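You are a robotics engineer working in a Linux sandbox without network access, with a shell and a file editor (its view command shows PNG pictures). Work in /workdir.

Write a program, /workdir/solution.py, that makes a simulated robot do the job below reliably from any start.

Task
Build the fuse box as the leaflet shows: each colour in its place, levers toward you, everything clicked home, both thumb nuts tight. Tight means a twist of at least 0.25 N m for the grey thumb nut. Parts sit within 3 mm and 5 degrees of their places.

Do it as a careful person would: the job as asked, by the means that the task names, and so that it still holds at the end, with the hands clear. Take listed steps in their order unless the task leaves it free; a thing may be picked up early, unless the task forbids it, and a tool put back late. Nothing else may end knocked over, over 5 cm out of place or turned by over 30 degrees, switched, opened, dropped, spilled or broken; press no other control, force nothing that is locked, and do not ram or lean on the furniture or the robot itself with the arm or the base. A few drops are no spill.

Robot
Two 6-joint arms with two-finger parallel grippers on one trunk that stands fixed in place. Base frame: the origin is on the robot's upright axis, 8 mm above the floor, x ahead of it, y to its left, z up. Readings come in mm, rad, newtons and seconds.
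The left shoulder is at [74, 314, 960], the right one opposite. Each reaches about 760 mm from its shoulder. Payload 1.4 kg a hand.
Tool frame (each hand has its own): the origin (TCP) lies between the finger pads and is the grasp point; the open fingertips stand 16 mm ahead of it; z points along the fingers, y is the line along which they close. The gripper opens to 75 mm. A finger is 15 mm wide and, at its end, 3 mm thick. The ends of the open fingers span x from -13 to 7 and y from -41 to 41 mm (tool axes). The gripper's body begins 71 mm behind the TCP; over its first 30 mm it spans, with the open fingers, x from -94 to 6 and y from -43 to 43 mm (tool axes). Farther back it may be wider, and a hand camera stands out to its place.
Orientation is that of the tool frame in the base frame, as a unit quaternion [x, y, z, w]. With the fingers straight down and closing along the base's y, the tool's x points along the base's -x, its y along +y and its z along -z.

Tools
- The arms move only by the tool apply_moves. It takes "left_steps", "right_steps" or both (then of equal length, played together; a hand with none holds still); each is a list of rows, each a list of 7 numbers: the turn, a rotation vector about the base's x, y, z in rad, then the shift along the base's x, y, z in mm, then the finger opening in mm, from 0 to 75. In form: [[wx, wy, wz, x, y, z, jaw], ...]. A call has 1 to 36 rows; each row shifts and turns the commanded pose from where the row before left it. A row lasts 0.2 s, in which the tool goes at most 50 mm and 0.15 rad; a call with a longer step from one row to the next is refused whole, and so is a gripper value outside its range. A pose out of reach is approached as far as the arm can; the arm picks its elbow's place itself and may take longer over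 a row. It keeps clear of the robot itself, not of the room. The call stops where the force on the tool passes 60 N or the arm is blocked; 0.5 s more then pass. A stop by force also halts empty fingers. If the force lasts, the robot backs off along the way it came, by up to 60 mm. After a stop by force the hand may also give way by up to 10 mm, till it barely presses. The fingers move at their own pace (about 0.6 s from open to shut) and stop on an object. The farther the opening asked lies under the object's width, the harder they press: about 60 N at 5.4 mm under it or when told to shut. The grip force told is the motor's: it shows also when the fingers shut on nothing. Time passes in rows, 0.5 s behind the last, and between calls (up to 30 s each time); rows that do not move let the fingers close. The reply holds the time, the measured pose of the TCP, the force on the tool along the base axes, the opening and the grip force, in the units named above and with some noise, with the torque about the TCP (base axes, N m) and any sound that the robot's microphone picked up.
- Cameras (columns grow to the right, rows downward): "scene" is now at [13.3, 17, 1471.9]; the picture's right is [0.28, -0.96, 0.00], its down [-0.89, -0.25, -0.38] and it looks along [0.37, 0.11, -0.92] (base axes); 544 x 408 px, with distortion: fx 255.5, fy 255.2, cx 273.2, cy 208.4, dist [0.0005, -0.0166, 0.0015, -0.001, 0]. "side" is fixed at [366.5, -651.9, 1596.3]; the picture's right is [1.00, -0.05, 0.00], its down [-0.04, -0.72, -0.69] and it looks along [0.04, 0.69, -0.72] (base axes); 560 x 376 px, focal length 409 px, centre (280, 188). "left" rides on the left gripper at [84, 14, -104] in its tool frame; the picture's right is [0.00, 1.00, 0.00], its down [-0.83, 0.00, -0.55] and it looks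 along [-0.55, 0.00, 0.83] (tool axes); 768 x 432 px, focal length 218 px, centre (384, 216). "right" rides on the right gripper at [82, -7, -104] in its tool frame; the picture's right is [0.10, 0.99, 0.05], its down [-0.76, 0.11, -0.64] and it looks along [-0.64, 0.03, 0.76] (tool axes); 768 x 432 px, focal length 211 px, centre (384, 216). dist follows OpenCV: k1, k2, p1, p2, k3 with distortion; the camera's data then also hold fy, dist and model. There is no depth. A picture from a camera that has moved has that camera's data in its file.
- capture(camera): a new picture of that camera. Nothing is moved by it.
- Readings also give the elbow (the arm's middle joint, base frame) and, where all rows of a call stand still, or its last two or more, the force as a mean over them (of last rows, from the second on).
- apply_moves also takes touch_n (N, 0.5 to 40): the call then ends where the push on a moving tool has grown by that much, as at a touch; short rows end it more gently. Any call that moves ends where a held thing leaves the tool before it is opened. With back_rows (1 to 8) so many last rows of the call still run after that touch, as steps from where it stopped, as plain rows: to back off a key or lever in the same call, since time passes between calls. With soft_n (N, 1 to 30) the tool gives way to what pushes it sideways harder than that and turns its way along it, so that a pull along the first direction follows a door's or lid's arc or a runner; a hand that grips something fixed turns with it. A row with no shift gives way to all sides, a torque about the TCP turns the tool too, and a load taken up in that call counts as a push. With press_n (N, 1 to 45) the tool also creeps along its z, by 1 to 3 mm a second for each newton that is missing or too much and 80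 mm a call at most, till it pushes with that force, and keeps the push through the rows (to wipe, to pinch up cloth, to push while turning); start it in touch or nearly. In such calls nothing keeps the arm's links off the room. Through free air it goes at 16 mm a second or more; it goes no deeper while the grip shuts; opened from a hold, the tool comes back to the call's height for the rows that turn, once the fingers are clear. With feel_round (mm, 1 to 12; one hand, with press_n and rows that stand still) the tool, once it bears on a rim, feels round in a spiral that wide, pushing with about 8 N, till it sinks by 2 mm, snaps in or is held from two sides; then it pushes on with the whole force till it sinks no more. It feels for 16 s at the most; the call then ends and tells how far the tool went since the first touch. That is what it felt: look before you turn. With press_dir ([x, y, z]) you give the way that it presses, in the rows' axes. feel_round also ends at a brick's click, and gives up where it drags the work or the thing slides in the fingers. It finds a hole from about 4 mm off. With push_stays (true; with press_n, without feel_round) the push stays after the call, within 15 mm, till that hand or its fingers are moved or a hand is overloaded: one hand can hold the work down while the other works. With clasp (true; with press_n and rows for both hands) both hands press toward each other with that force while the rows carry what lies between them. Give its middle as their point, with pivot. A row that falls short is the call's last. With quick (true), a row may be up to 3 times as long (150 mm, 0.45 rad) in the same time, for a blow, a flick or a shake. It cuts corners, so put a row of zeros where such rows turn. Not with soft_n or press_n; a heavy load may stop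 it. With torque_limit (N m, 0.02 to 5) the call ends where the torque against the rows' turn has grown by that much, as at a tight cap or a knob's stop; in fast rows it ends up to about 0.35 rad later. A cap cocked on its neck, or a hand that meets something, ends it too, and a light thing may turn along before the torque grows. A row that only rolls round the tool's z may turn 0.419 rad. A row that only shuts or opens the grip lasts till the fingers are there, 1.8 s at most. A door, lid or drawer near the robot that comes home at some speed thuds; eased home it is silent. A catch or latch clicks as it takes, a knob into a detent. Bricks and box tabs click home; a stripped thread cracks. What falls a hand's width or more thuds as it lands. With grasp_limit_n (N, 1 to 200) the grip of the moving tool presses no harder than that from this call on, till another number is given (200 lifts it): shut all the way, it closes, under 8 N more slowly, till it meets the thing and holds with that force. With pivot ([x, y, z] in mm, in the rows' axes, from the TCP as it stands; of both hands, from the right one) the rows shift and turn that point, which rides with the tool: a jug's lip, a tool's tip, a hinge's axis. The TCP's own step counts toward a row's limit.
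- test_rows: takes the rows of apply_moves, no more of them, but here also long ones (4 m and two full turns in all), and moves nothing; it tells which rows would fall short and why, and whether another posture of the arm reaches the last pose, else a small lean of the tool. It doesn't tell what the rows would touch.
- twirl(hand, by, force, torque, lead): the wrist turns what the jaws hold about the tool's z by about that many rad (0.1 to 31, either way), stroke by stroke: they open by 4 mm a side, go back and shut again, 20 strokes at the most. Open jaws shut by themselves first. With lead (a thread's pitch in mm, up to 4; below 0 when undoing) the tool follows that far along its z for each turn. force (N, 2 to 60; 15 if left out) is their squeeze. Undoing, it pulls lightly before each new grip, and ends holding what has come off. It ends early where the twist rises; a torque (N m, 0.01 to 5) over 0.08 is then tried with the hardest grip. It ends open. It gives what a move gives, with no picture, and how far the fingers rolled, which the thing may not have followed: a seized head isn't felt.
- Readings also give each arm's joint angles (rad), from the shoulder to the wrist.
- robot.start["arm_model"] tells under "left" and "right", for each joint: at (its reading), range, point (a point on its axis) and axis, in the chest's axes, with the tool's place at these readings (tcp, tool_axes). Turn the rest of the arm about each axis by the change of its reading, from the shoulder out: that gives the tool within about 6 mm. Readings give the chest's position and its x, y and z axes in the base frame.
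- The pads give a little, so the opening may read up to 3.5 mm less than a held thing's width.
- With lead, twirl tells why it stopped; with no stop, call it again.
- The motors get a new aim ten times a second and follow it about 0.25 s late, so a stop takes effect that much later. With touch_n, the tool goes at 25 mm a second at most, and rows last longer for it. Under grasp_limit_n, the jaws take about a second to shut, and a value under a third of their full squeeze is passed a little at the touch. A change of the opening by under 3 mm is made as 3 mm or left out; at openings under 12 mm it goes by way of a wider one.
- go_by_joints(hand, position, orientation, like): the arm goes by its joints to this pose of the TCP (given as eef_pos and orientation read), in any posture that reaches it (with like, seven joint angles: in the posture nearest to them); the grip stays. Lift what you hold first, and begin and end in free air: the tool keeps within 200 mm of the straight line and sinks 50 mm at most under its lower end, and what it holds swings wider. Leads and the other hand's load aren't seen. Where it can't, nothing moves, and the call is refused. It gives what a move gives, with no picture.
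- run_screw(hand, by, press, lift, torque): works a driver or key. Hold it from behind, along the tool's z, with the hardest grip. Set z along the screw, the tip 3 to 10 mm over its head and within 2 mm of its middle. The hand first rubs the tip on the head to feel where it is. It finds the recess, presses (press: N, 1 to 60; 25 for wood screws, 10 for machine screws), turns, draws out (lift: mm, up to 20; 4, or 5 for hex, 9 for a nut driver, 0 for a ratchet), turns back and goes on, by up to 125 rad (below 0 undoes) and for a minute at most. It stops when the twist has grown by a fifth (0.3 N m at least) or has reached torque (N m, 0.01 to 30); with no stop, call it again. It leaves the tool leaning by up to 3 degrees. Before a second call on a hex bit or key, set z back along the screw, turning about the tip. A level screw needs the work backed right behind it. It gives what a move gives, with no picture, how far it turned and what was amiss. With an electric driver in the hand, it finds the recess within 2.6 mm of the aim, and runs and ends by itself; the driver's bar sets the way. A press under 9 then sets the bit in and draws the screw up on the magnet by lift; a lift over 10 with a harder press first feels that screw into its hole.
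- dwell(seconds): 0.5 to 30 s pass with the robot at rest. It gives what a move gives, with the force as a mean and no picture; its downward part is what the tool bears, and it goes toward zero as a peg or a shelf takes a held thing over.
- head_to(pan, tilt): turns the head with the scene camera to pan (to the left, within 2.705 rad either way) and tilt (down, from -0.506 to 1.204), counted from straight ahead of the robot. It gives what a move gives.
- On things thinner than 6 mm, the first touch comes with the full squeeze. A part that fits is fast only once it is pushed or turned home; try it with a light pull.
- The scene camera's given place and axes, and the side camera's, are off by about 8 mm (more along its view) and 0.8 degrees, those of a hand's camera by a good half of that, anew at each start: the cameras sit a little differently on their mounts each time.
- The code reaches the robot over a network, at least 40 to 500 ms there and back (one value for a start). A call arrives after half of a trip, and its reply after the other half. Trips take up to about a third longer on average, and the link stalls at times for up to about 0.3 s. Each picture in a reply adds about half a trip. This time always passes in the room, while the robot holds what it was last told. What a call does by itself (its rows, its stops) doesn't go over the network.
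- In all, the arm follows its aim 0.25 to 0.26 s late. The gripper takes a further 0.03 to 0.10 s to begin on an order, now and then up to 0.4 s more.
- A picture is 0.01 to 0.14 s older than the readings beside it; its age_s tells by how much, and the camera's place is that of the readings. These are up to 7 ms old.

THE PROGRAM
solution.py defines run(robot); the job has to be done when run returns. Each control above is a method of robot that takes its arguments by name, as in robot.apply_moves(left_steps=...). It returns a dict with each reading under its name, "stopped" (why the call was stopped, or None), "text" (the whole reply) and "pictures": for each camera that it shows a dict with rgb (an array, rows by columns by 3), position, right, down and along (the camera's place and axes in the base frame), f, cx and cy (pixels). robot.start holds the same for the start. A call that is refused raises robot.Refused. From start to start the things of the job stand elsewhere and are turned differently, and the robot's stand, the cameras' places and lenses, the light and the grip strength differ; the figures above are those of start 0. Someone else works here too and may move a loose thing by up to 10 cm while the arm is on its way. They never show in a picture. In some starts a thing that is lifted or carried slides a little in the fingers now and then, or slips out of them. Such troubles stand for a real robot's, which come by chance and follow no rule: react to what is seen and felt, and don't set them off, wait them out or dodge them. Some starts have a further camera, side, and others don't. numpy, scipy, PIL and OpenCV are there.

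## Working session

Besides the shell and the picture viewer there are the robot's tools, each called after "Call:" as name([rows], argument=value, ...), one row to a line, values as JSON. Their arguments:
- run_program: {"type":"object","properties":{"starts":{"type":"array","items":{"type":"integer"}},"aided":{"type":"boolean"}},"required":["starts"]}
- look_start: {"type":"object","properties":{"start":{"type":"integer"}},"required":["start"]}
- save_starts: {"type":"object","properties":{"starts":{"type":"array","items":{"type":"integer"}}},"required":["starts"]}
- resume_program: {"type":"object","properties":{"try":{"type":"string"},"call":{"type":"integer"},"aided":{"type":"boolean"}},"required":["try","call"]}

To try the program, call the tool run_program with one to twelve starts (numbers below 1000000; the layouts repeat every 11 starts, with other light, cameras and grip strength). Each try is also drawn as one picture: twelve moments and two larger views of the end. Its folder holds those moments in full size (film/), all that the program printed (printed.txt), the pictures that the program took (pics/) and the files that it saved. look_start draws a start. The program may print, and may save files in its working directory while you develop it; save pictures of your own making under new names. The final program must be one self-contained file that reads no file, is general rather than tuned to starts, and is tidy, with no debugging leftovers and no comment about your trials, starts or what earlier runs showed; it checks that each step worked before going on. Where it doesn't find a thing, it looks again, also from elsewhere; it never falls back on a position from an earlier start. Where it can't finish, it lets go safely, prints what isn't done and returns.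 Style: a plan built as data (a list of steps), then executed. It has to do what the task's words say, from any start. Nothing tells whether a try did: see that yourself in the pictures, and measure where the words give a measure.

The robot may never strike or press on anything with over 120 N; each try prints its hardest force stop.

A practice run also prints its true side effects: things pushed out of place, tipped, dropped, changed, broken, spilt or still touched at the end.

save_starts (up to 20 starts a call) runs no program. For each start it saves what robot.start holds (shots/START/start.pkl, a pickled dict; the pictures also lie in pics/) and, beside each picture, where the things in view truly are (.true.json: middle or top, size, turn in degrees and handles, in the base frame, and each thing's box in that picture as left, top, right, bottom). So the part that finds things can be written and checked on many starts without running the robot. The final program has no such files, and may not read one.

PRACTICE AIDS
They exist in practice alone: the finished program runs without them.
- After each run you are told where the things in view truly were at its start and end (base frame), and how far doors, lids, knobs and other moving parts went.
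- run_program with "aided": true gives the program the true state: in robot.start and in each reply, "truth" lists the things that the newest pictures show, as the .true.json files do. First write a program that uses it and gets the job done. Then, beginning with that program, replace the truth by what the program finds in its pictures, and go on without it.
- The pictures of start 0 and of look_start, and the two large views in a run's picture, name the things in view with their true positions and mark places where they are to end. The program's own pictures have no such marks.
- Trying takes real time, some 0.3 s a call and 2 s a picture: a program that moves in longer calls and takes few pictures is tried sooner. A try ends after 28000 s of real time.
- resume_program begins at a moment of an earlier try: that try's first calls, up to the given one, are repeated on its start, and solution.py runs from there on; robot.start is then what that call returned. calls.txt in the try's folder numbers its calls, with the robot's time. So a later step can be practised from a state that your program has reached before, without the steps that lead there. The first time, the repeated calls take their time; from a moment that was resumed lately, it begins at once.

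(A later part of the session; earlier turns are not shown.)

Call:
run_program(starts=[2,8], aided=true)

```text
start 2: the program ran to its end; ended at 411 s after 237 calls; force stops 0; side effects: fb cover is still touched; picture: runs/014_start2/film.png
truly, at the start (base frame, mm): cable grommet middle [475.0, -156.0, 755.0], turned -104.0 degrees; cable grommet middle [452.0, -276.0, 755.0], turned -90.0 degrees; brown comb busbar middle [594.0, 171.0, 761.0], turned -77.0 degrees; blue comb busbar middle [534.0, 405.0, 749.0], turned 107.0 degrees; fuse box cover middle [613.0, -104.0, 776.0], turned 99.0 degrees; green earth bar middle [428.0, -102.0, 754.0], turned 94.0 degrees; residual current switch middle [506.0, 566.0, 764.0], turned 114.0 degrees; twenty amp breaker middle [455.0, 365.0, 782.0], turned -41.0 degrees; sixteen amp breaker middle [426.0, 493.0, 782.0], turned 113.0 degrees; ten amp breaker middle [472.0, 324.0, 781.0], turned -38.0 degrees; sixteen amp breaker middle [324.0, 453.0, 782.0], turned 103.0 degrees; twenty amp breaker middle [314.0, 485.0, 782.0], turned -72.0 degrees; ten amp breaker middle [363.0, 296.0, 781.0], turned -59.0 degrees; sixteen amp breaker middle [448.0, 423.0, 782.0], turned 117.0 degrees; two amp breaker middle [362.0, 364.0, 781.0], turned 92.0 degrees; night rate contactor middle [335.0, 405.0, 780.0], turned 102.0 degrees
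truly, at the end (base frame, mm): cable grommet middle [475.0, -156.0, 755.0], turned -104.0 degrees; cable grommet middle [535.0, 217.0, 763.0], turned -77.0 degrees; brown comb busbar middle [594.0, 171.0, 761.0], turned -77.0 degrees; blue comb busbar middle [534.0, 405.0, 749.0], turned 107.0 degrees; fuse box cover middle [468.0, 158.0, 821.0], turned -77.0 degrees; green earth bar middle [415.0, -22.0, 754.0], turned 41.0 degrees; residual current switch middle [506.0, 566.0, 764.0], turned 113.0 degrees; twenty amp breaker middle [455.0, 365.0, 782.0], turned -41.0 degrees; sixteen amp breaker middle [426.0, 493.0, 782.0], turned 113.0 degrees; ten amp breaker middle [472.0, 324.0, 781.0], turned -38.0 degrees; sixteen amp breaker middle [324.0, 453.0, 782.0], turned 103.0 degrees; twenty amp breaker middle [314.0, 485.0, 782.0], turned -72.0 degrees; ten amp breaker middle [363.0, 296.0, 781.0], turned -59.0 degrees; sixteen amp breaker middle [448.0, 423.0, 782.0], turned 117.0 degrees; two amp breaker middle [362.0, 364.0, 781.0], turned 92.0 degrees; night rate contactor middle [335.0, 405.0, 780.0], turned 102.0 degrees
failed grommet 98
failed grommet 98
failed earth bar 98
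failed switch 98
failed red 98
failed blue 98
failed yellow 98
failed blue 98
failed red 98
failed yellow 98
failed blue 98
failed green 98
failed orange 98
failed blue busbar 98
failed brown busbar 98
failed cover 238
calls 238 cpu 110

start 8: the program ran to its end; ended at 1192 s after 668 calls; force stops 0; side effects: fb relay is still touched; picture: runs/014_start8/film.png
truly, at the start (base frame, mm): cable grommet middle [409.0, -84.0, 762.0], turned -88.0 degrees; cable grommet middle [382.0, -140.0, 759.0], turned 176.0 degrees; brown comb busbar middle [595.0, 280.0, 763.0], turned -97.0 degrees; blue comb busbar middle [644.0, 245.0, 768.0], turned -84.0 degrees; fuse box cover middle [601.0, -93.0, 783.0], turned -86.0 degrees; green earth bar middle [397.0, 6.0, 759.0], turned -89.0 degrees; residual current switch middle [462.0, 648.0, 771.0], turned 119.0 degrees; twenty amp breaker middle [514.0, 451.0, 789.0], turned -73.0 degrees; sixteen amp breaker middle [388.0, 408.0, 789.0], turned -92.0 degrees; ten amp breaker middle [360.0, 593.0, 788.0], turned -102.0 degrees; sixteen amp breaker middle [385.0, 495.0, 789.0], turned -100.0 degrees; twenty amp breaker middle [486.0, 503.0, 789.0], turned -84.0 degrees; ten amp breaker middle [376.0, 447.0, 788.0], turned 96.0 degrees; sixteen amp breaker middle [365.0, 544.0, 789.0], turned -80.0 degrees; two amp breaker middle [518.0, 398.0, 788.0], turned 109.0 degrees; night rate contactor middle [499.0, 556.0, 787.0], turned -89.0 degrees
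truly, at the end (base frame, mm): cable grommet middle [538.0, 283.0, 770.0], turned -82.0 degrees; cable grommet middle [549.0, 195.0, 770.0], turned 98.0 degrees; brown comb busbar middle [595.0, 281.0, 763.0], turned -97.0 degrees; blue comb busbar middle [645.0, 245.0, 768.0], turned -84.0 degrees; fuse box cover middle [601.0, -93.0, 783.0], turned -86.0 degrees; green earth bar middle [401.0, 220.0, 781.0], turned 97.0 degrees; residual current switch middle [453.0, 307.0, 799.0], turned -83.0 degrees; twenty amp breaker middle [465.0, 211.0, 799.0], turned -82.0 degrees; sixteen amp breaker middle [458.0, 264.0, 798.0], turned -83.0 degrees; ten amp breaker middle [461.0, 246.0, 798.0], turned -83.0 degrees; sixteen amp breaker middle [470.0, 176.0, 798.0], turned -83.0 degrees; twenty amp breaker middle [456.0, 281.0, 799.0], turned -83.0 degrees; ten amp breaker middle [468.0, 193.0, 798.0], turned -83.0 degrees; sixteen amp breaker middle [463.0, 228.0, 798.0], turned -82.0 degrees; two amp breaker middle [472.0, 158.0, 797.0], turned -83.0 degrees; night rate contactor middle [493.0, 127.0, 862.0], turned -85.0 degrees
failed earth bar 250
failed orange 669
calls 669 cpu 99
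```

```bash
cd /workdir; for s in 2 8; do echo == $s; cat runs/014_start$s/trace.txt | cut -c1-110; done
```

```text
== 2
missing ['earth bar'] scale 1.020
[42] grommet pick c7.7 r at[0,0,8] yy z[0.0,0.0,-1.0] sl0 lean4
[53] grommet lay c0.0 [310.0,0.0]
[61] grommet pick c1.0 l at[0,0,8] yy z[0.0,0.0,-1.0] sl0 lean0
[75] grommet fit c0.0
[98] !! grommet: there is no free way for the right hand
[98] grommet pick c1.6 l at[0,0,13] yy z[-0.3,0.0,-1.0] sl0 lean17
[98] !! grommet: there is no free way for the right hand
[98] grommet pick c3.4 l at[0,0,13] yy z[0.3,0.0,-1.0] sl0 lean17
[98] !! grommet: there is no free way for the right hand
[98] grommet pick c3.7 l at[0,0,8] yy z[0.0,0.0,-1.0] sl0 lean2
[98] !! grommet: there is no free way for the right hand
[98] grommet pick c5.5 l at[0,0,3] yy z[-0.3,0.0,1.0] sl0 lean17
[98] !! grommet: there is no free way for the right hand
[98] grommet pick c5.5 l at[0,0,3] yy z[0.3,0.0,1.0] sl0 lean17
[98] !! grommet: there is no free way for the right hand
[98] grommet pick c6.4 l at[-16,0,8] yy z[0.3,0.0,-1.0] sl0 lean13
[98] !! grommet: there is no free way for the right hand
## failed grommet 98
[98] grommet pick c2.1 l at[0,0,13] yy z[0.3,0.0,-1.0] sl0 lean17
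[98] !! grommet: there is no free way for the right hand
[98] grommet pick c2.1 l at[0,0,13] yy z[-0.3,0.0,-1.0] sl0 lean17
[98] !! grommet: there is no free way for the right hand
[98] grommet pick c4.8 l at[0,0,16] yy z[0.0,0.0,-1.0] sl0 lean2
[98] !! grommet: there is no free way for the right hand
[98] grommet pick c4.8 l at[0,0,16] yy z[0.0,0.0,-1.0] sl0 lean2
[98] !! grommet: there is no free way for the right hand
[98] grommet pick c6.0 l at[0,0,3] yy z[-0.3,0.0,1.0] sl0 lean17
[98] !! grommet: there is no free way for the right hand
[98] grommet pick c6.0 l at[0,0,3] yy z[0.3,0.0,1.0] sl0 lean17
[98] !! grommet: there is no free way for the right hand
[98] grommet pick c6.7 l at[0,0,8] yy z[-0.3,0.0,-1.0] sl0 lean17
[98] !! grommet: there is no free way for the right hand
[98] grommet pick c6.7 l at[0,0,8] yy z[0.3,0.0,-1.0] sl0 lean17
[98] !! grommet: there is no free way for the right hand
[98] grommet pick c8.1 l at[0,0,8] yy z[0.3,0.0,-1.0] sl0 lean13
[98] !! grommet: there is no free way for the right hand
[98] grommet pick c8.1 l at[0,0,8] yy z[-0.3,0.0,-1.0] sl0 lean13
[98] !! grommet: there is no free way for the right hand
## failed grommet 98
[98] !! earth bar: there is no free way for the right hand
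[98] !! earth bar: there is no free way for the right hand
[98] !! earth bar: there is no free way for the right hand
[98] !! earth bar: there is no free way for the right hand
[98] !! earth bar: there is no free way for the right hand
[98] !! earth bar: there is no free way for the right hand
[98] !! earth bar: there is no free way for the right hand
[98] !! earth bar: there is no free way for the right hand
[98] !! earth bar: there is no free way for the right hand
[98] !! earth bar: there is no free way for the right hand
## failed earth bar 98
[98] switch pick c17.8 l at[14,0,54] yy z[-1.0,0.0,0.3] sl0 lean14
[98] !! switch: there is no free way for the right hand
[98] switch pick c20.3 l at[14,-33,22] yz z[-1.0,-0.3,0.0] sl0 lean15
[98] !! switch: there is no free way for the right hand
[98] switch pick c21.9 l at[14,0,54] yy z[-1.0,0.0,0.3] sl0 lean14
[98] !! switch: there is no free way for the right hand
[98] switch pick c23.0 l at[0,43,22] yz z[-1.0,-0.3,0.0] sl0 lean15
[98] !! switch: there is no free way for the right hand
[98] switch pick c24.4 l at[14,-33,22] yz z[-1.0,-0.3,0.0] sl0 lean15
[98] !! switch: there is no free way for the right hand
[98] switch pick c25.1 l at[18,33,22] yz z[-1.0,-0.3,0.0] sl0 lean15
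[98] !! switch: there is no free way for the right hand
[98] switch pick c25.2 l at[18,0,54] yy z[-1.0,0.0,0.3] sl0 lean14
[98] !! switch: there is no free way for the right hand
[98] switch pick c27.2 l at[10,43,22] yz z[-1.0,-0.3,0.0] sl0 lean15
[98] !! switch: there is no free way for the right hand
[98] switch pick c28.1 l at[18,-33,22] yz z[-1.0,-0.3,0.0] sl0 lean15
[98] !! switch: there is no free way for the right hand
[98] switch pick c29.1 l at[14,0,54] yy z[-1.0,0.0,0.3] sl0 lean14
[98] !! switch: there is no free way for the right hand
## failed switch 98
[98] red pick c1.2 l at[0,0,54] yy z[0.0,0.0,-1.0] sl0 lean0
[98] !! red: there is no free way for the right hand
[98] red pick c1.4 l at[0,0,54] yy z[0.0,0.0,-1.0] sl0 lean0
[98] !! red: there is no free way for the right hand
[98] red pick c1.7 l at[0,0,53] yx z[0.0,-0.0,-1.0] sl0 lean0
[98] !! red: there is no free way for the right hand
[98] red pick c2.7 l at[0,0,54] yy z[0.5,0.0,-0.9] sl0 lean30
[98] !! red: there is no free way for the right hand
[98] red pick c3.4 l at[0,0,62] yy z[0.5,0.0,-0.9] sl0 lean30
[98] !! red: there is no free way for the right hand
[98] red pick c3.5 l at[0,-14,53] yx z[0.0,0.3,-1.0] sl0 lean15
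[98] !! red: there is no free way for the right hand
[98] red pick c4.5 l at[0,14,53] yx z[0.0,0.3,-1.0] sl0 lean15
[98] !! red: there is no free way for the right hand
[98] red pick c4.7 l at[0,0,65] yy z[-0.3,0.0,-1.0] sl0 lean15
[98] !! red: there is no free way for the right hand
[98] red pick c4.9 l at[0,0,54] yy z[-0.3,0.0,-1.0] sl0 lean15
[98] !! red: there is no free way for the right hand
[98] red pick c5.7 l at[0,-14,53] yx z[0.0,-0.3,-1.0] sl0 lean15
[98] !! red: there is no free way for the right hand
## failed red 98
[98] blue pick c1.2 l at[0,0,54] yy z[0.0,0.0,-1.0] sl0 lean1
[98] !! blue: there is no free way for the right hand
[98] blue pick c1.5 l at[0,0,54] yy z[0.0,0.0,-1.0] sl0 lean0
[98] !! blue: there is no free way for the right hand
[98] blue pick c2.7 l at[0,0,54] yy z[0.5,0.0,-0.9] sl0 lean29
[98] !! blue: there is no free way for the right hand
[98] blue pick c3.5 l at[0,0,54] yy z[0.3,0.0,-1.0] sl0 lean16
[98] !! blue: there is no free way for the right hand
[98] blue pick c3.8 l at[0,0,54] yy z[-0.3,0.0,-1.0] sl0 lean15
[98] !! blue: there is no free way for the right hand
[98] blue pick c5.8 l at[-7,0,54] yy z[0.3,0.0,-1.0] sl0 lean14
[98] !! blue: there is no free way for the right hand
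[98] blue pick c6.1 l at[0,0,65] yy z[0.3,0.0,-1.0] sl0 lean16
[98] !! blue: there is no free way for the right hand
[98] blue pick c7.0 l at[10,0,54] yy z[-0.3,0.0,-1.0] sl0 lean15
[98] !! blue: there is no free way for the right hand
[98] blue pick c7.6 l at[-10,0,54] yy z[0.3,0.0,-1.0] sl0 lean16
[98] !! blue: there is no free way for the right hand
[98] blue pick c7.9 l at[0,0,63] yy z[0.5,0.0,-0.9] sl0 lean29
[98] !! blue: there is no free way for the right hand
## failed blue 98
[98] yellow pick c1.2 l at[0,0,54] yy z[0.0,0.0,-1.0] sl0 lean0
[98] !! yellow: there is no free way for the right hand
[98] yellow pick c1.7 l at[0,0,53] yx z[0.0,-0.0,-1.0] sl0 lean0
[98] !! yellow: there is no free way for the right hand
[98] yellow pick c2.0 l at[0,0,57] yy z[0.3,0.0,-1.0] sl0 lean15
[98] !! yellow: there is no free way for the right hand
[98] yellow pick c2.6 l at[0,0,24] yx z[0.0,-0.0,-1.0] sl0 lean0
[98] !! yellow: there is no free way for the right hand
[98] yellow pick c2.8 l at[0,0,54] yy z[0.5,0.0,-0.9] sl0 lean30
[98] !! yellow: there is no free way for the right hand
[98] yellow pick c3.6 l at[0,0,53] yx z[0.0,0.5,-0.9] sl0 lean30
[98] !! yellow: there is no free way for the right hand
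[98] yellow pick c4.1 l at[0,0,54] yy z[-0.3,0.0,-1.0] sl0 lean15
[98] !! yellow: there is no free way for the right hand
[98] yellow pick c4.2 l at[0,0,54] yy z[0.0,0.0,-1.0] sl0 lean0
[98] !! yellow: there is no free way for the right hand
[98] yellow pick c4.3 l at[0,-36,24] yx z[0.0,-0.0,-1.0] sl0 lean0
[98] !! yellow: there is no free way for the right hand
[98] yellow pick c4.6 l at[0,36,24] yx z[0.0,0.3,-1.0] sl0 lean15
[98] !! yellow: there is no free way for the right hand
## failed yellow 98
[98] blue pick c1.2 l at[0,0,54] yy z[0.0,0.0,-1.0] sl0 lean1
[98] !! blue: there is no free way for the right hand
[98] blue pick c1.7 l at[0,0,54] yy z[0.3,0.0,-1.0] sl0 lean16
[98] !! blue: there is no free way for the right hand
[98] blue pick c2.7 l at[0,0,54] yy z[0.5,0.0,-0.9] sl0 lean29
[98] !! blue: there is no free way for the right hand
[98] blue pick c4.0 l at[0,0,54] yy z[-0.3,0.0,-1.0] sl0 lean15
[98] !! blue: there is no free way for the right hand
[98] blue pick c4.1 l at[0,0,54] yy z[0.0,0.0,-1.0] sl0 lean0
[98] !! blue: there is no free way for the right hand
[98] blue pick c5.9 l at[-7,0,54] yy z[0.3,0.0,-1.0] sl0 lean14
[98] !! blue: there is no free way for the right hand
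[98] blue pick c6.3 l at[-10,0,54] yy z[0.3,0.0,-1.0] sl0 lean16
[98] !! blue: there is no free way for the right hand
[98] blue pick c7.3 l at[0,0,65] yy z[-0.3,0.0,-1.0] sl0 lean15
[98] !! blue: there is no free way for the right hand
[98] blue pick c7.8 l at[0,0,65] yy z[0.3,0.0,-1.0] sl0 lean16
[98] !! blue: there is no free way for the right hand
[98] blue pick c8.0 l at[0,0,63] yy z[0.5,0.0,-0.9] sl0 lean29
[98] !! blue: there is no free way for the right hand
## failed blue 98
[98] red pick c1.3 l at[0,0,54] yy z[0.0,0.0,-1.0] sl0 lean0
[98] !! red: there is no free way for the right hand
[98] red pick c1.7 l at[0,0,53] yx z[0.0,0.3,-1.0] sl0 lean15
[98] !! red: there is no free way for the right hand
[98] red pick c2.0 l at[0,0,54] yy z[0.3,0.0,-1.0] sl0 lean15
[98] !! red: there is no free way for the right hand
[98] red pick c2.7 l at[0,0,54] yy z[0.5,0.0,-0.9] sl0 lean30
[98] !! red: there is no free way for the right hand
[98] red pick c3.7 l at[0,-14,53] yx z[0.0,-0.0,-1.0] sl0 lean0
[98] !! red: there is no free way for the right hand
[98] red pick c4.3 l at[0,14,53] yx z[0.0,-0.0,-1.0] sl0 lean0
[98] !! red: there is no free way for the right hand
[98] red pick c5.1 l at[0,0,61] yy z[0.3,0.0,-1.0] sl0 lean15
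[98] !! red: there is no free way for the right hand
[98] red pick c5.2 l at[0,-14,53] yx z[0.0,0.5,-0.9] sl0 lean30
[98] !! red: there is no free way for the right hand
[98] red pick c5.3 l at[-7,0,54] yy z[0.3,0.0,-1.0] sl0 lean15
[98] !! red: there is no free way for the right hand
[98] red pick c6.2 l at[0,0,65] yy z[-0.3,0.0,-1.0] sl0 lean15
[98] !! red: there is no free way for the right hand
## failed red 98
[98] yellow pick c1.3 l at[0,0,54] yy z[0.0,0.0,-1.0] sl0 lean0
[98] !! yellow: there is no free way for the right hand
[98] yellow pick c1.8 l at[0,0,53] yx z[0.0,0.3,-1.0] sl0 lean15
[98] !! yellow: there is no free way for the right hand
[98] yellow pick c2.6 l at[0,0,24] yx z[0.0,-0.0,-1.0] sl0 lean0
[98] !! yellow: there is no free way for the right hand
[98] yellow pick c2.7 l at[0,0,57] yy z[0.3,0.0,-1.0] sl0 lean15
[98] !! yellow: there is no free way for the right hand
[98] yellow pick c2.8 l at[0,0,54] yy z[0.5,0.0,-0.9] sl0 lean30
[98] !! yellow: there is no free way for the right hand
[98] yellow pick c4.1 l at[0,0,24] yx z[0.0,0.5,-0.9] sl0 lean30
[98] !! yellow: there is no free way for the right hand
[98] yellow pick c4.4 l at[0,-14,57] yx z[0.0,-0.0,-1.0] sl0 lean0
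[98] !! yellow: there is no free way for the right hand
[98] yellow pick c4.8 l at[0,-36,24] yx z[0.0,-0.0,-1.0] sl0 lean0
[98] !! yellow: there is no free way for the right hand
[98] yellow pick c4.8 l at[0,36,24] yx z[0.0,0.3,-1.0] sl0 lean15
[98] !! yellow: there is no free way for the right hand
[98] yellow pick c5.4 l at[-7,0,54] yy z[0.3,0.0,-1.0] sl0 lean15
[98] !! yellow: there is no free way for the right hand
## failed yellow 98
[98] blue pick c1.4 l at[0,0,54] yy z[0.3,0.0,-1.0] sl0 lean14
[98] !! blue: there is no free way for the right hand
[98] blue pick c3.3 l at[0,0,54] yy z[0.0,0.0,-1.0] sl0 lean1
[98] !! blue: there is no free way for the right hand
[98] blue pick c3.7 l at[-6,0,54] yy z[0.3,0.0,-1.0] sl0 lean16
[98] !! blue: there is no free way for the right hand
[98] blue pick c4.6 l at[0,0,54] yy z[0.5,0.0,-0.9] sl0 lean29
[98] !! blue: there is no free way for the right hand
[98] blue pick c6.7 l at[0,0,65] yy z[0.0,0.0,-1.0] sl0 lean1
[98] !! blue: there is no free way for the right hand
[98] blue pick c6.8 l at[-2,0,61] yy z[0.3,0.0,-1.0] sl0 lean16
[98] !! blue: there is no free way for the right hand
[98] blue pick c7.8 l at[-8,0,54] yy z[0.5,0.0,-0.9] sl0 lean29
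[98] !! blue: there is no free way for the right hand
[98] blue pick c9.1 l at[0,0,62] yy z[0.5,0.0,-0.9] sl0 lean31
[98] !! blue: there is no free way for the right hand
[98] blue pick c9.9 l at[0,0,63] yy z[0.5,0.0,-0.9] sl0 lean29
[98] !! blue: there is no free way for the right hand
[98] blue pick c10.5 l at[0,0,53] yx z[0.0,-0.0,-1.0] sl0 lean0
[98] !! blue: there is no free way for the right hand
## failed blue 98
[98] green pick c1.4 l at[0,0,54] yy z[0.3,0.0,-1.0] sl0 lean15
[98] !! green: there is no free way for the right hand
[98] green pick c3.6 l at[0,0,54] yy z[0.0,0.0,-1.0] sl0 lean0
[98] !! green: there is no free way for the right hand
[98] green pick c4.1 l at[0,0,54] yy z[0.7,0.0,-0.7] sl0 lean45
[98] !! green: there is no free way for the right hand
[98] green pick c6.0 l at[-3,0,66] yy z[0.5,0.0,-0.9] sl0 lean30
[98] !! green: there is no free way for the right hand
[98] green pick c6.5 l at[-11,0,54] yy z[0.3,0.0,-1.0] sl0 lean15
[98] !! green: there is no free way for the right hand
[98] green pick c7.8 l at[0,0,64] yy z[0.7,0.0,-0.7] sl0 lean45
[98] !! green: there is no free way for the right hand
[98] green pick c8.2 l at[-7,0,54] yy z[0.5,0.0,-0.9] sl0 lean30
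[98] !! green: there is no free way for the right hand
[98] green pick c8.3 l at[0,0,65] yy z[0.0,0.0,-1.0] sl0 lean0
[98] !! green: there is no free way for the right hand
[98] green pick c10.1 l at[-9,0,54] yy z[0.7,0.0,-0.7] sl0 lean45
[98] !! green: there is no free way for the right hand
[98] green pick c10.5 l at[0,0,53] yx z[0.0,-0.0,-1.0] sl0 lean0
[98] !! green: there is no free way for the right hand
## failed green 98
[98] orange pick c1.5 l at[0,0,54] yy z[0.3,0.0,-1.0] sl0 lean15
[98] !! orange: there is no free way for the right hand
[98] orange pick c3.8 l at[0,0,54] yy z[0.5,0.0,-0.9] sl0 lean30
[98] !! orange: there is no free way for the right hand
[98] orange pick c6.0 l at[-11,0,54] yy z[0.3,0.0,-1.0] sl0 lean15
[98] !! orange: there is no free way for the right hand
[98] orange pick c7.5 l at[0,0,66] yy z[0.3,0.0,-1.0] sl0 lean15
[98] !! orange: there is no free way for the right hand
[98] orange pick c9.4 l at[0,0,54] yy z[0.0,0.0,-1.0] sl0 lean0
[98] !! orange: there is no free way for the right hand
[98] orange pick c9.6 l at[0,0,63] yy z[0.5,0.0,-0.9] sl0 lean30
[98] !! orange: there is no free way for the right hand
[98] orange pick c10.2 l at[0,0,53] yx z[0.0,-0.0,-1.0] sl0 lean0
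[98] !! orange: there is no free way for the right hand
[98] orange pick c11.3 l at[0,-36,35] yx z[0.0,-0.0,-1.0] sl0 lean0
[98] !! orange: there is no free way for the right hand
[98] orange pick c11.8 l at[0,0,54] yy z[-0.3,0.0,-1.0] sl0 lean15
[98] !! orange: there is no free way for the right hand
[98] orange pick c12.0 l at[0,14,53] yx z[0.0,0.3,-1.0] sl0 lean15
[98] !! orange: there is no free way for the right hand
## failed orange 98
[98] blue busbar pick c32.8 l at[-53,-4,2] yz z[0.0,1.0,0.0] sl0 lean1
[98] !! blue busbar: there is no free way for the right hand
[98] blue busbar pick c33.0 l at[53,4,2] yz z[-0.0,-1.0,0.0] sl0 lean1
[98] !! blue busbar: there is no free way for the right hand
[98] blue busbar pick c33.3 l at[-53,-4,2] yz z[0.0,1.0,0.0] sl0 lean1
[98] !! blue busbar: there is no free way for the right hand
[98] blue busbar pick c33.4 l at[53,4,2] yz z[-0.0,-1.0,0.0] sl0 lean1
[98] !! blue busbar: there is no free way for the right hand
[98] blue busbar pick c33.9 l at[-71,-7,2] yz z[0.5,0.9,0.0] sl0 lean30
[98] !! blue busbar: there is no free way for the right hand
[98] blue busbar pick c34.0 l at[53,-4,2] yz z[0.0,1.0,0.0] sl10 lean1
[98] !! blue busbar: there is no free way for the right hand
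[98] blue busbar pick c34.1 l at[71,7,2] yz z[-0.5,-0.9,0.0] sl0 lean30
[98] !! blue busbar: there is no free way for the right hand
[98] blue busbar pick c34.2 l at[-53,4,2] yz z[-0.0,-1.0,0.0] sl-10 lean1
[98] !! blue busbar: there is no free way for the right hand
[98] blue busbar pick c34.6 l at[53,-4,2] yz z[0.0,1.0,0.0] sl10 lean1
[98] !! blue busbar: there is no free way for the right hand
[98] blue busbar pick c34.8 l at[-53,4,2] yz z[-0.0,-1.0,0.0] sl-10 lean1
[98] !! blue busbar: there is no free way for the right hand
## failed blue busbar 98
[98] brown busbar pick c1.4 l at[0,0,6] yy z[0.3,0.0,-1.0] sl0 lean15
[98] !! brown busbar: there is no free way for the right hand
[98] brown busbar pick c1.5 l at[0,0,6] yy z[-0.3,0.0,-1.0] sl0 lean15
[98] !! brown busbar: there is no free way for the right hand
[98] brown busbar pick c2.5 l at[0,0,6] yy z[0.5,0.0,-0.9] sl0 lean30
[98] !! brown busbar: there is no free way for the right hand
[98] brown busbar pick c2.5 l at[0,0,6] yy z[-0.5,0.0,-0.9] sl0 lean30
[98] !! brown busbar: there is no free way for the right hand
[98] brown busbar pick c3.4 l at[-24,0,6] yy z[0.3,0.0,-1.0] sl0 lean15
[98] !! brown busbar: there is no free way for the right hand
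[98] brown busbar pick c3.4 l at[24,0,6] yy z[-0.3,0.0,-1.0] sl0 lean15
[98] !! brown busbar: there is no free way for the right hand
[98] brown busbar pick c3.8 l at[-24,0,6] yy z[-0.3,0.0,-1.0] sl0 lean15
[98] !! brown busbar: there is no free way for the right hand
[98] brown busbar pick c3.9 l at[24,0,6] yy z[0.3,0.0,-1.0] sl0 lean15
[98] !! brown busbar: there is no free way for the right hand
[98] brown busbar pick c4.4 l at[-48,0,6] yy z[0.3,0.0,-1.0] sl0 lean15
[98] !! brown busbar: there is no free way for the right hand
[98] brown busbar pick c4.4 l at[48,0,6] yy z[-0.3,0.0,-1.0] sl0 lean15
[98] !! brown busbar: there is no free way for the right hand
## failed brown busbar 98
[98] cover pick c16.9 r at[-117,5,54] yx z[0.0,-0.5,-0.9] sl0 lean30
[114] cover lay c0.0 [330.0,-220.0]
[120] cover pick c5.6 l at[117,5,52] yx z[0.0,0.3,-1.0] sl0 lean15
[134] cover fit c0.0
[238] !! cover: the cover does not go into its place
## failed cover 238
## calls 238 cpu 110
== 8
missing [] scale 1.015
[42] grommet pick c1.5 l at[0,0,8] yy z[0.3,0.0,-1.0] sl0 lean14
[54] grommet fit c0.0
   off [-2.4,0.6,4.2] [-1.2,-1.6,0.7] sup 0.41 base [-0.3,-0.1,0.1] [-0.2,-0.0,0.0]
[76] grommet pick c1.5 l at[0,0,8] yy z[-0.3,0.0,-1.0] sl0 lean36
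[87] grommet fit c0.0
   off [-2.5,0.1,6.0] [-0.9,-2.5,0.7] sup 0.41 base [-0.4,-0.0,0.2] [-0.3,-0.0,0.1]
[115] earth bar pick c19.5 r at[-46,0,5] yy z[0.5,0.0,0.9] sl0 lean30
[131] earth bar hand_over c0.0 l at[0,0,7] yy z[0.0,0.0,-1.0] sl0.0 lean73
[151] earth bar fit c0.1
[181] !! no snap in hand
[200] !! earth bar: the earth bar does not click home
[200] earth bar pick c1.1 l at[0,0,7] yy z[0.0,0.0,-1.0] sl0 lean0
[202] !! earth bar: the earth bar is not where it was
[210] earth bar pick c20.9 l at[-41,-3,8] yz z[0.3,1.0,0.0] sl0 lean16
[212] !! earth bar: the earth bar is not where it was
[238] earth bar pick c19.7 r at[46,0,5] yy z[-0.7,0.0,0.7] sl0 lean44
[241] !! earth bar: the earth bar is not where it was
## failed earth bar 250
[250] switch pick c2.8 l at[0,0,54] yy z[-0.7,0.0,-0.7] sl0 lean44
[260] switch fit c0.0
   off [-0.9,0.0,0.0] [0.0,0.8,-0.5] sup 0.57 base [-0.5,0.3,0.1] [-0.3,-0.0,-0.1]
[284] red pick c2.6 l at[7,0,58] yy z[-0.3,0.0,-1.0] sl0 lean15
[295] red fit c0.0
   off [0.3,-0.2,0.7] [-0.2,-0.3,0.1] sup 0.35 base [-0.4,0.5,0.1] [-0.3,-0.0,-0.1]
[324] blue pick c1.9 l at[6,0,54] yy z[-0.3,0.0,-1.0] sl0 lean15
[335] blue fit c0.0
   off [-0.1,-0.4,-0.3] [-0.2,0.3,-0.2] sup 0.58 base [-0.5,0.6,0.1] [-0.3,-0.0,-0.1]
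[362] yellow pick c2.4 l at[7,0,54] yy z[-0.3,0.0,-1.0] sl0 lean15
[373] yellow fit c0.0
   off [0.1,-0.1,0.4] [-0.1,-0.3,0.4] sup 0.32 base [-0.6,0.8,0.1] [-0.3,-0.0,-0.1]
[401] blue pick c2.8 l at[6,0,61] yy z[-0.3,0.0,-1.0] sl0 lean15
[412] blue fit c0.0
   off [-0.6,-0.3,0.2] [-0.3,0.6,0.0] sup 0.57 base [-0.6,0.9,0.1] [-0.3,0.0,-0.1]
[440] red pick c2.9 l at[6,0,61] yy z[-0.3,0.0,-1.0] sl0 lean15
[451] red fit c0.0
   off [-0.8,-0.3,0.5] [-0.1,0.7,0.1] sup 0.56 base [-0.7,0.9,0.0] [-0.3,-0.0,-0.1]
[475] yellow pick c2.8 l at[6,0,61] yy z[-0.3,0.0,-1.0] sl0 lean15
[487] yellow fit c0.0
   off [0.0,-0.6,-0.3] [-0.4,-0.0,-0.1] sup 0.51 base [-0.8,0.9,0.1] [-0.3,-0.0,-0.0]
[514] blue pick c3.0 l at[6,0,54] yy z[-0.3,0.0,-1.0] sl0 lean15
[525] blue fit c0.0
   off [-0.6,-0.3,0.1] [-0.1,0.5,-0.3] sup 0.54 base [-0.9,0.9,0.1] [-0.3,-0.0,-0.0]
[555] green pick c2.3 l at[6,0,54] yy z[-0.3,0.0,-1.0] sl0 lean15
[567] green fit c0.0
   off [0.1,0.3,0.2] [0.2,0.0,-0.3] sup 0.56 base [-1.0,0.9,0.1] [-0.3,-0.0,0.0]
[597] orange pick c2.7 l at[6,0,54] yy z[-0.3,0.0,-1.0] sl0 lean15
[608] orange fit c0.0
[669] !! orange: the orange does not go into its place
## failed orange 669
## calls 669 cpu 99
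```

```bash
cd /workdir && wc -l src/*.py && cat src/a_head.py src/b_geom.py src/k_job.py
```

```text
    19 src/a_head.py
   159 src/b_geom.py
    65 src/c2_kinds.py
   132 src/c_models.py
   237 src/d_see.py
    79 src/e_arm.py
   213 src/f_find.py
   292 src/g_world.py
   340 src/h_plan.py
   276 src/i_move.py
   281 src/j_work.py
    41 src/k_job.py
  2134 total
"""Builds the fuse box shown on the leaflet with a two-armed robot.

Every thing is known as a solid model.  Models are drawn as a camera would see them and fitted
to the edges in its pictures, which gives the things' poses and corrects the arms' own readings.
The job is a list of steps (PLAN).  For each step a route of grasps is searched that brings the
part from where it lies to its place; the route is carried out by sight and touch, and checked.

Lengths are in mm.  A pose is a 4 x 4 matrix in the robot's base frame.
"""
import itertools
from dataclasses import dataclass, field
from functools import cache, cached_property

import cv2
import numpy as np
from scipy.ndimage import gaussian_filter
from scipy.spatial.distance import cdist
from scipy.spatial.transform import Rotation


# --------------------------------------------------------------------------------------------
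# Poses and solids
# --------------------------------------------------------------------------------------------

UP = np.array([0.0, 0.0, 1.0])
DEG = np.pi / 180


def unit(v):
    return v / np.maximum(np.linalg.norm(v, axis=-1, keepdims=True), 1e-12)


def pose(R=None, p=(0, 0, 0)):
    T = np.eye(4)
    T[:3, 3] = p
    if R is not None:
        T[:3, :3] = R
    return T


def shift(x, y=None, z=None):
    return pose(p=x if y is None else (x, y, z))


def spin(vector):
    return cv2.Rodrigues(np.asarray(vector, float))[0]


def turn(axis, degrees):
    return pose(spin(np.eye(3)['xyz'.index(axis)] * degrees * DEG))


def twist(v):
    """The pose of a shift (first three numbers) and a rotation vector (last three)."""
    return pose(spin(v[3:6]), v[:3])


def rotvec(R):
    return Rotation.from_matrix(R[:3, :3]).as_rotvec()


def inv(T):
    return pose(T[:3, :3].T, -T[:3, :3].T @ T[:3, 3])


def apply(T, points):
    return np.asarray(points, float) @ T[:3, :3].T + T[:3, 3]


def nudge(T, v):
    """T shifted and turned about its own origin, along the axes that it is given in."""
    return pose(spin(v[3:6]) @ T[:3, :3], T[:3, 3] + v[:3])


def gap(A, B):
    """The nudge that takes A to B."""
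    return np.r_[B[:3, 3] - A[:3, 3], rotvec(B[:3, :3] @ A[:3, :3].T)]


def apart(A, B):
    """Distance in mm and angle in degrees between two poses."""
    v = gap(A, B)
    return np.linalg.norm(v[:3]), np.linalg.norm(v[3:]) / DEG


def screws(T):
    """Turns a small twist in T's own axes into a motion of all space: (shift of the origin, turn)."""
    R = T[:3, :3]
    return np.block([[R, np.cross(T[:3, 3], R.T).T], [0 * R, R]])


def span(a):
    """A range, given as a pair or as its half width."""
    return (-a, a) if np.isscalar(a) else (min(a), max(a))


def oblong(x, y, z):
    (x0, x1), (y0, y1) = span(x), span(y)
    return np.array([[x0, y0, z], [x1, y0, z], [x1, y1, z], [x0, y1, z]], float)


def block(x, y, z, paint):
    """A solid is a pair of like rings of corners, and a paint."""
    return oblong(x, y, span(z)[0]), oblong(x, y, span(z)[1]), paint


def decal(x, y, z, paint):
    return block(x, y, (z, z + 0.06), paint)


def drum(x, y, radius, z, paint, sides=16):
    a = np.arange(sides) * 2 * np.pi / sides
    radius *= 2 / (1 + np.cos(np.pi / sides))
    ring = np.c_[x + radius * np.cos(a), y + radius * np.sin(a), np.zeros(sides)]
    return ring + z[0] * UP, ring + z[1] * UP, paint


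def moved(T, solids):
    return [(apply(T, a), apply(T, b), paint) for a, b, paint in solids]


class Shape:
    """A rigid union of convex solids, with its faces (outward planes) and edges."""

    def __init__(self, solids, scale=1.0):
        self.solids = [(a * scale, b * scale, paint) for a, b, paint in solids]
        corners, planes, edges, paints = [], [], [], []
        self.first_corner, self.first_face = [0], [0]
        for low, high, paint in self.solids:
            n, c, f = len(low), self.first_corner[-1], self.first_face[-1]
            i, j = np.arange(n), (np.arange(n) + 1) % n
            cap = np.cross(low[1] - low[0], low[2] - low[1])
            normal = unit(np.vstack([np.cross(low[j] - low, high - low), cap, cap]))
            on = np.vstack([low, low[0], high[0]])
            middle = (low + high).mean(0) / 2
            normal *= np.sign(((on - middle) * normal).sum(1))[:, None]
            planes.append(np.c_[normal, -(normal * on).sum(1)])
            corners += [low, high]
            edges += [np.c_[c + i, c + j, f + i, np.full(n, f + n)],
                      np.c_[c + n + i, c + n + j, f + i, np.full(n, f + n + 1)],
                      np.c_[c + j, c + n + j, f + i, f + j]]
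            paints += [PAINT[paint]] * (n + 2)
            self.first_corner.append(c + 2 * n)
            self.first_face.append(f + n + 2)
        self.corners, self.planes, self.edges = np.vstack(corners), np.vstack(planes), np.vstack(edges)
        self.paints = np.array(paints)
        self.low, self.high = self.corners.min(0), self.corners.max(0)
        self.middle = (self.low + self.high) / 2
        self.radius = np.linalg.norm(self.high - self.middle)
        lows = np.minimum.reduceat(self.corners, self.first_corner[:-1])
        highs = np.maximum.reduceat(self.corners, self.first_corner[:-1])
        thick = (highs - lows).min(1) > 0.5
        self.boxes = ((lows + highs)[thick] / 2, (highs - lows)[thick] / 2)

    def depth(self, points):
        """How far points lie inside the shape (below zero: about how far outside)."""
        heights = points @ self.planes[:, :3].T + self.planes[:, 3]
        return -np.maximum.reduceat(heights, self.first_face[:-1], axis=-1).min(-1)

    @cached_property
    def dots(self):
        """Matt points on the outside, with normals and paints.  Rare paints get more than their share."""
        found = []
        for (low, high, _), first in zip(self.solids, self.first_face):
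            n = len(low)
            faces = [np.array([low[i], low[(i + 1) % n], high[(i + 1) % n], high[i]]) for i in range(n)]
            for f, ring in enumerate(faces + [low, high], first):
                found += [(ring[[0, i, i + 1]], f) for i in range(1, len(ring) - 1)]
        corners, face = map(np.array, zip(*found))
        area = np.linalg.norm(np.cross(corners[:, 1] - corners[:, 0], corners[:, 2] - corners[:, 0]), axis=1)
        odds = area / np.bincount(self.paints[face], area)[self.paints[face]] ** 0.7
        odds *= ~np.isin(self.paints[face], SHINY)
        chance = np.random.default_rng(0)
        pick = chance.choice(len(face), 600, p=odds / odds.sum())
        points = np.einsum('nk,nkc->nc', chance.dirichlet([1, 1, 1], 600), corners[pick])
        normals = self.planes[face[pick], :3]
        keep = np.flatnonzero(self.depth(points + 0.03 * normals) < 0)[:240]
        return points[keep], normals[keep], self.paints[face[pick]][keep]


# --------------------------------------------------------------------------------------------
# The job
# --------------------------------------------------------------------------------------------

@dataclass(frozen=True)
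class Step:
    kind: str
    place: tuple            # in the box
    entry: float            # the height over its place at which the part is lined up
    aside: float = 0.0      # how far to the right it stays until then, to pass its neighbour
    release: float = 0.0    # the height at which it is let go, if the fingers cannot follow it down
    push: tuple = None      # if it clicks home: the point on it where fingertips can push it there

    @property
    def snaps(self):
        return self.push is not None


PLAN = [
    Step('grommet', (-43.5, 80.25, 5), 20, release=8),
    Step('grommet', (43.5, 80.25, 5), 20, release=8),
    Step('earth bar', (0, EARTH_Y, 15.8), 12, push=(0, 0, 16)),
    Step('switch', (-4.5 * PITCH, 0, 6.2), 8, 4, push=(0, 3, 64)),
    *[Step(colour, ((slot - 3) * PITCH, 0, 6.2), 22 if colour == 'orange' else 8, 4, push=(0, 3, 64))
      for slot, colour in enumerate(ROW)],
    Step('blue busbar', (0, 39.1, 46), 8, push=(0, 0, 11)),
    Step('brown busbar', (0, -39.1, 46), 8, push=(0, 0, 11)),
    Step('cover', (0, 0, 22.3), 19),
    Step('strip', (0, -46.6, 65.2), 5, push=(0, 0, 9.8)),
    Step('nut', (-STUD_X, STUD_Y, 65.2), 16, release=7),
    Step('nut', (STUD_X, STUD_Y, 65.2), 16, release=7),
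]


def run(robot):
    fitter = Fitter(robot)
    fitter.survey()
    for step in PLAN:
        fitter.bring(step)
```

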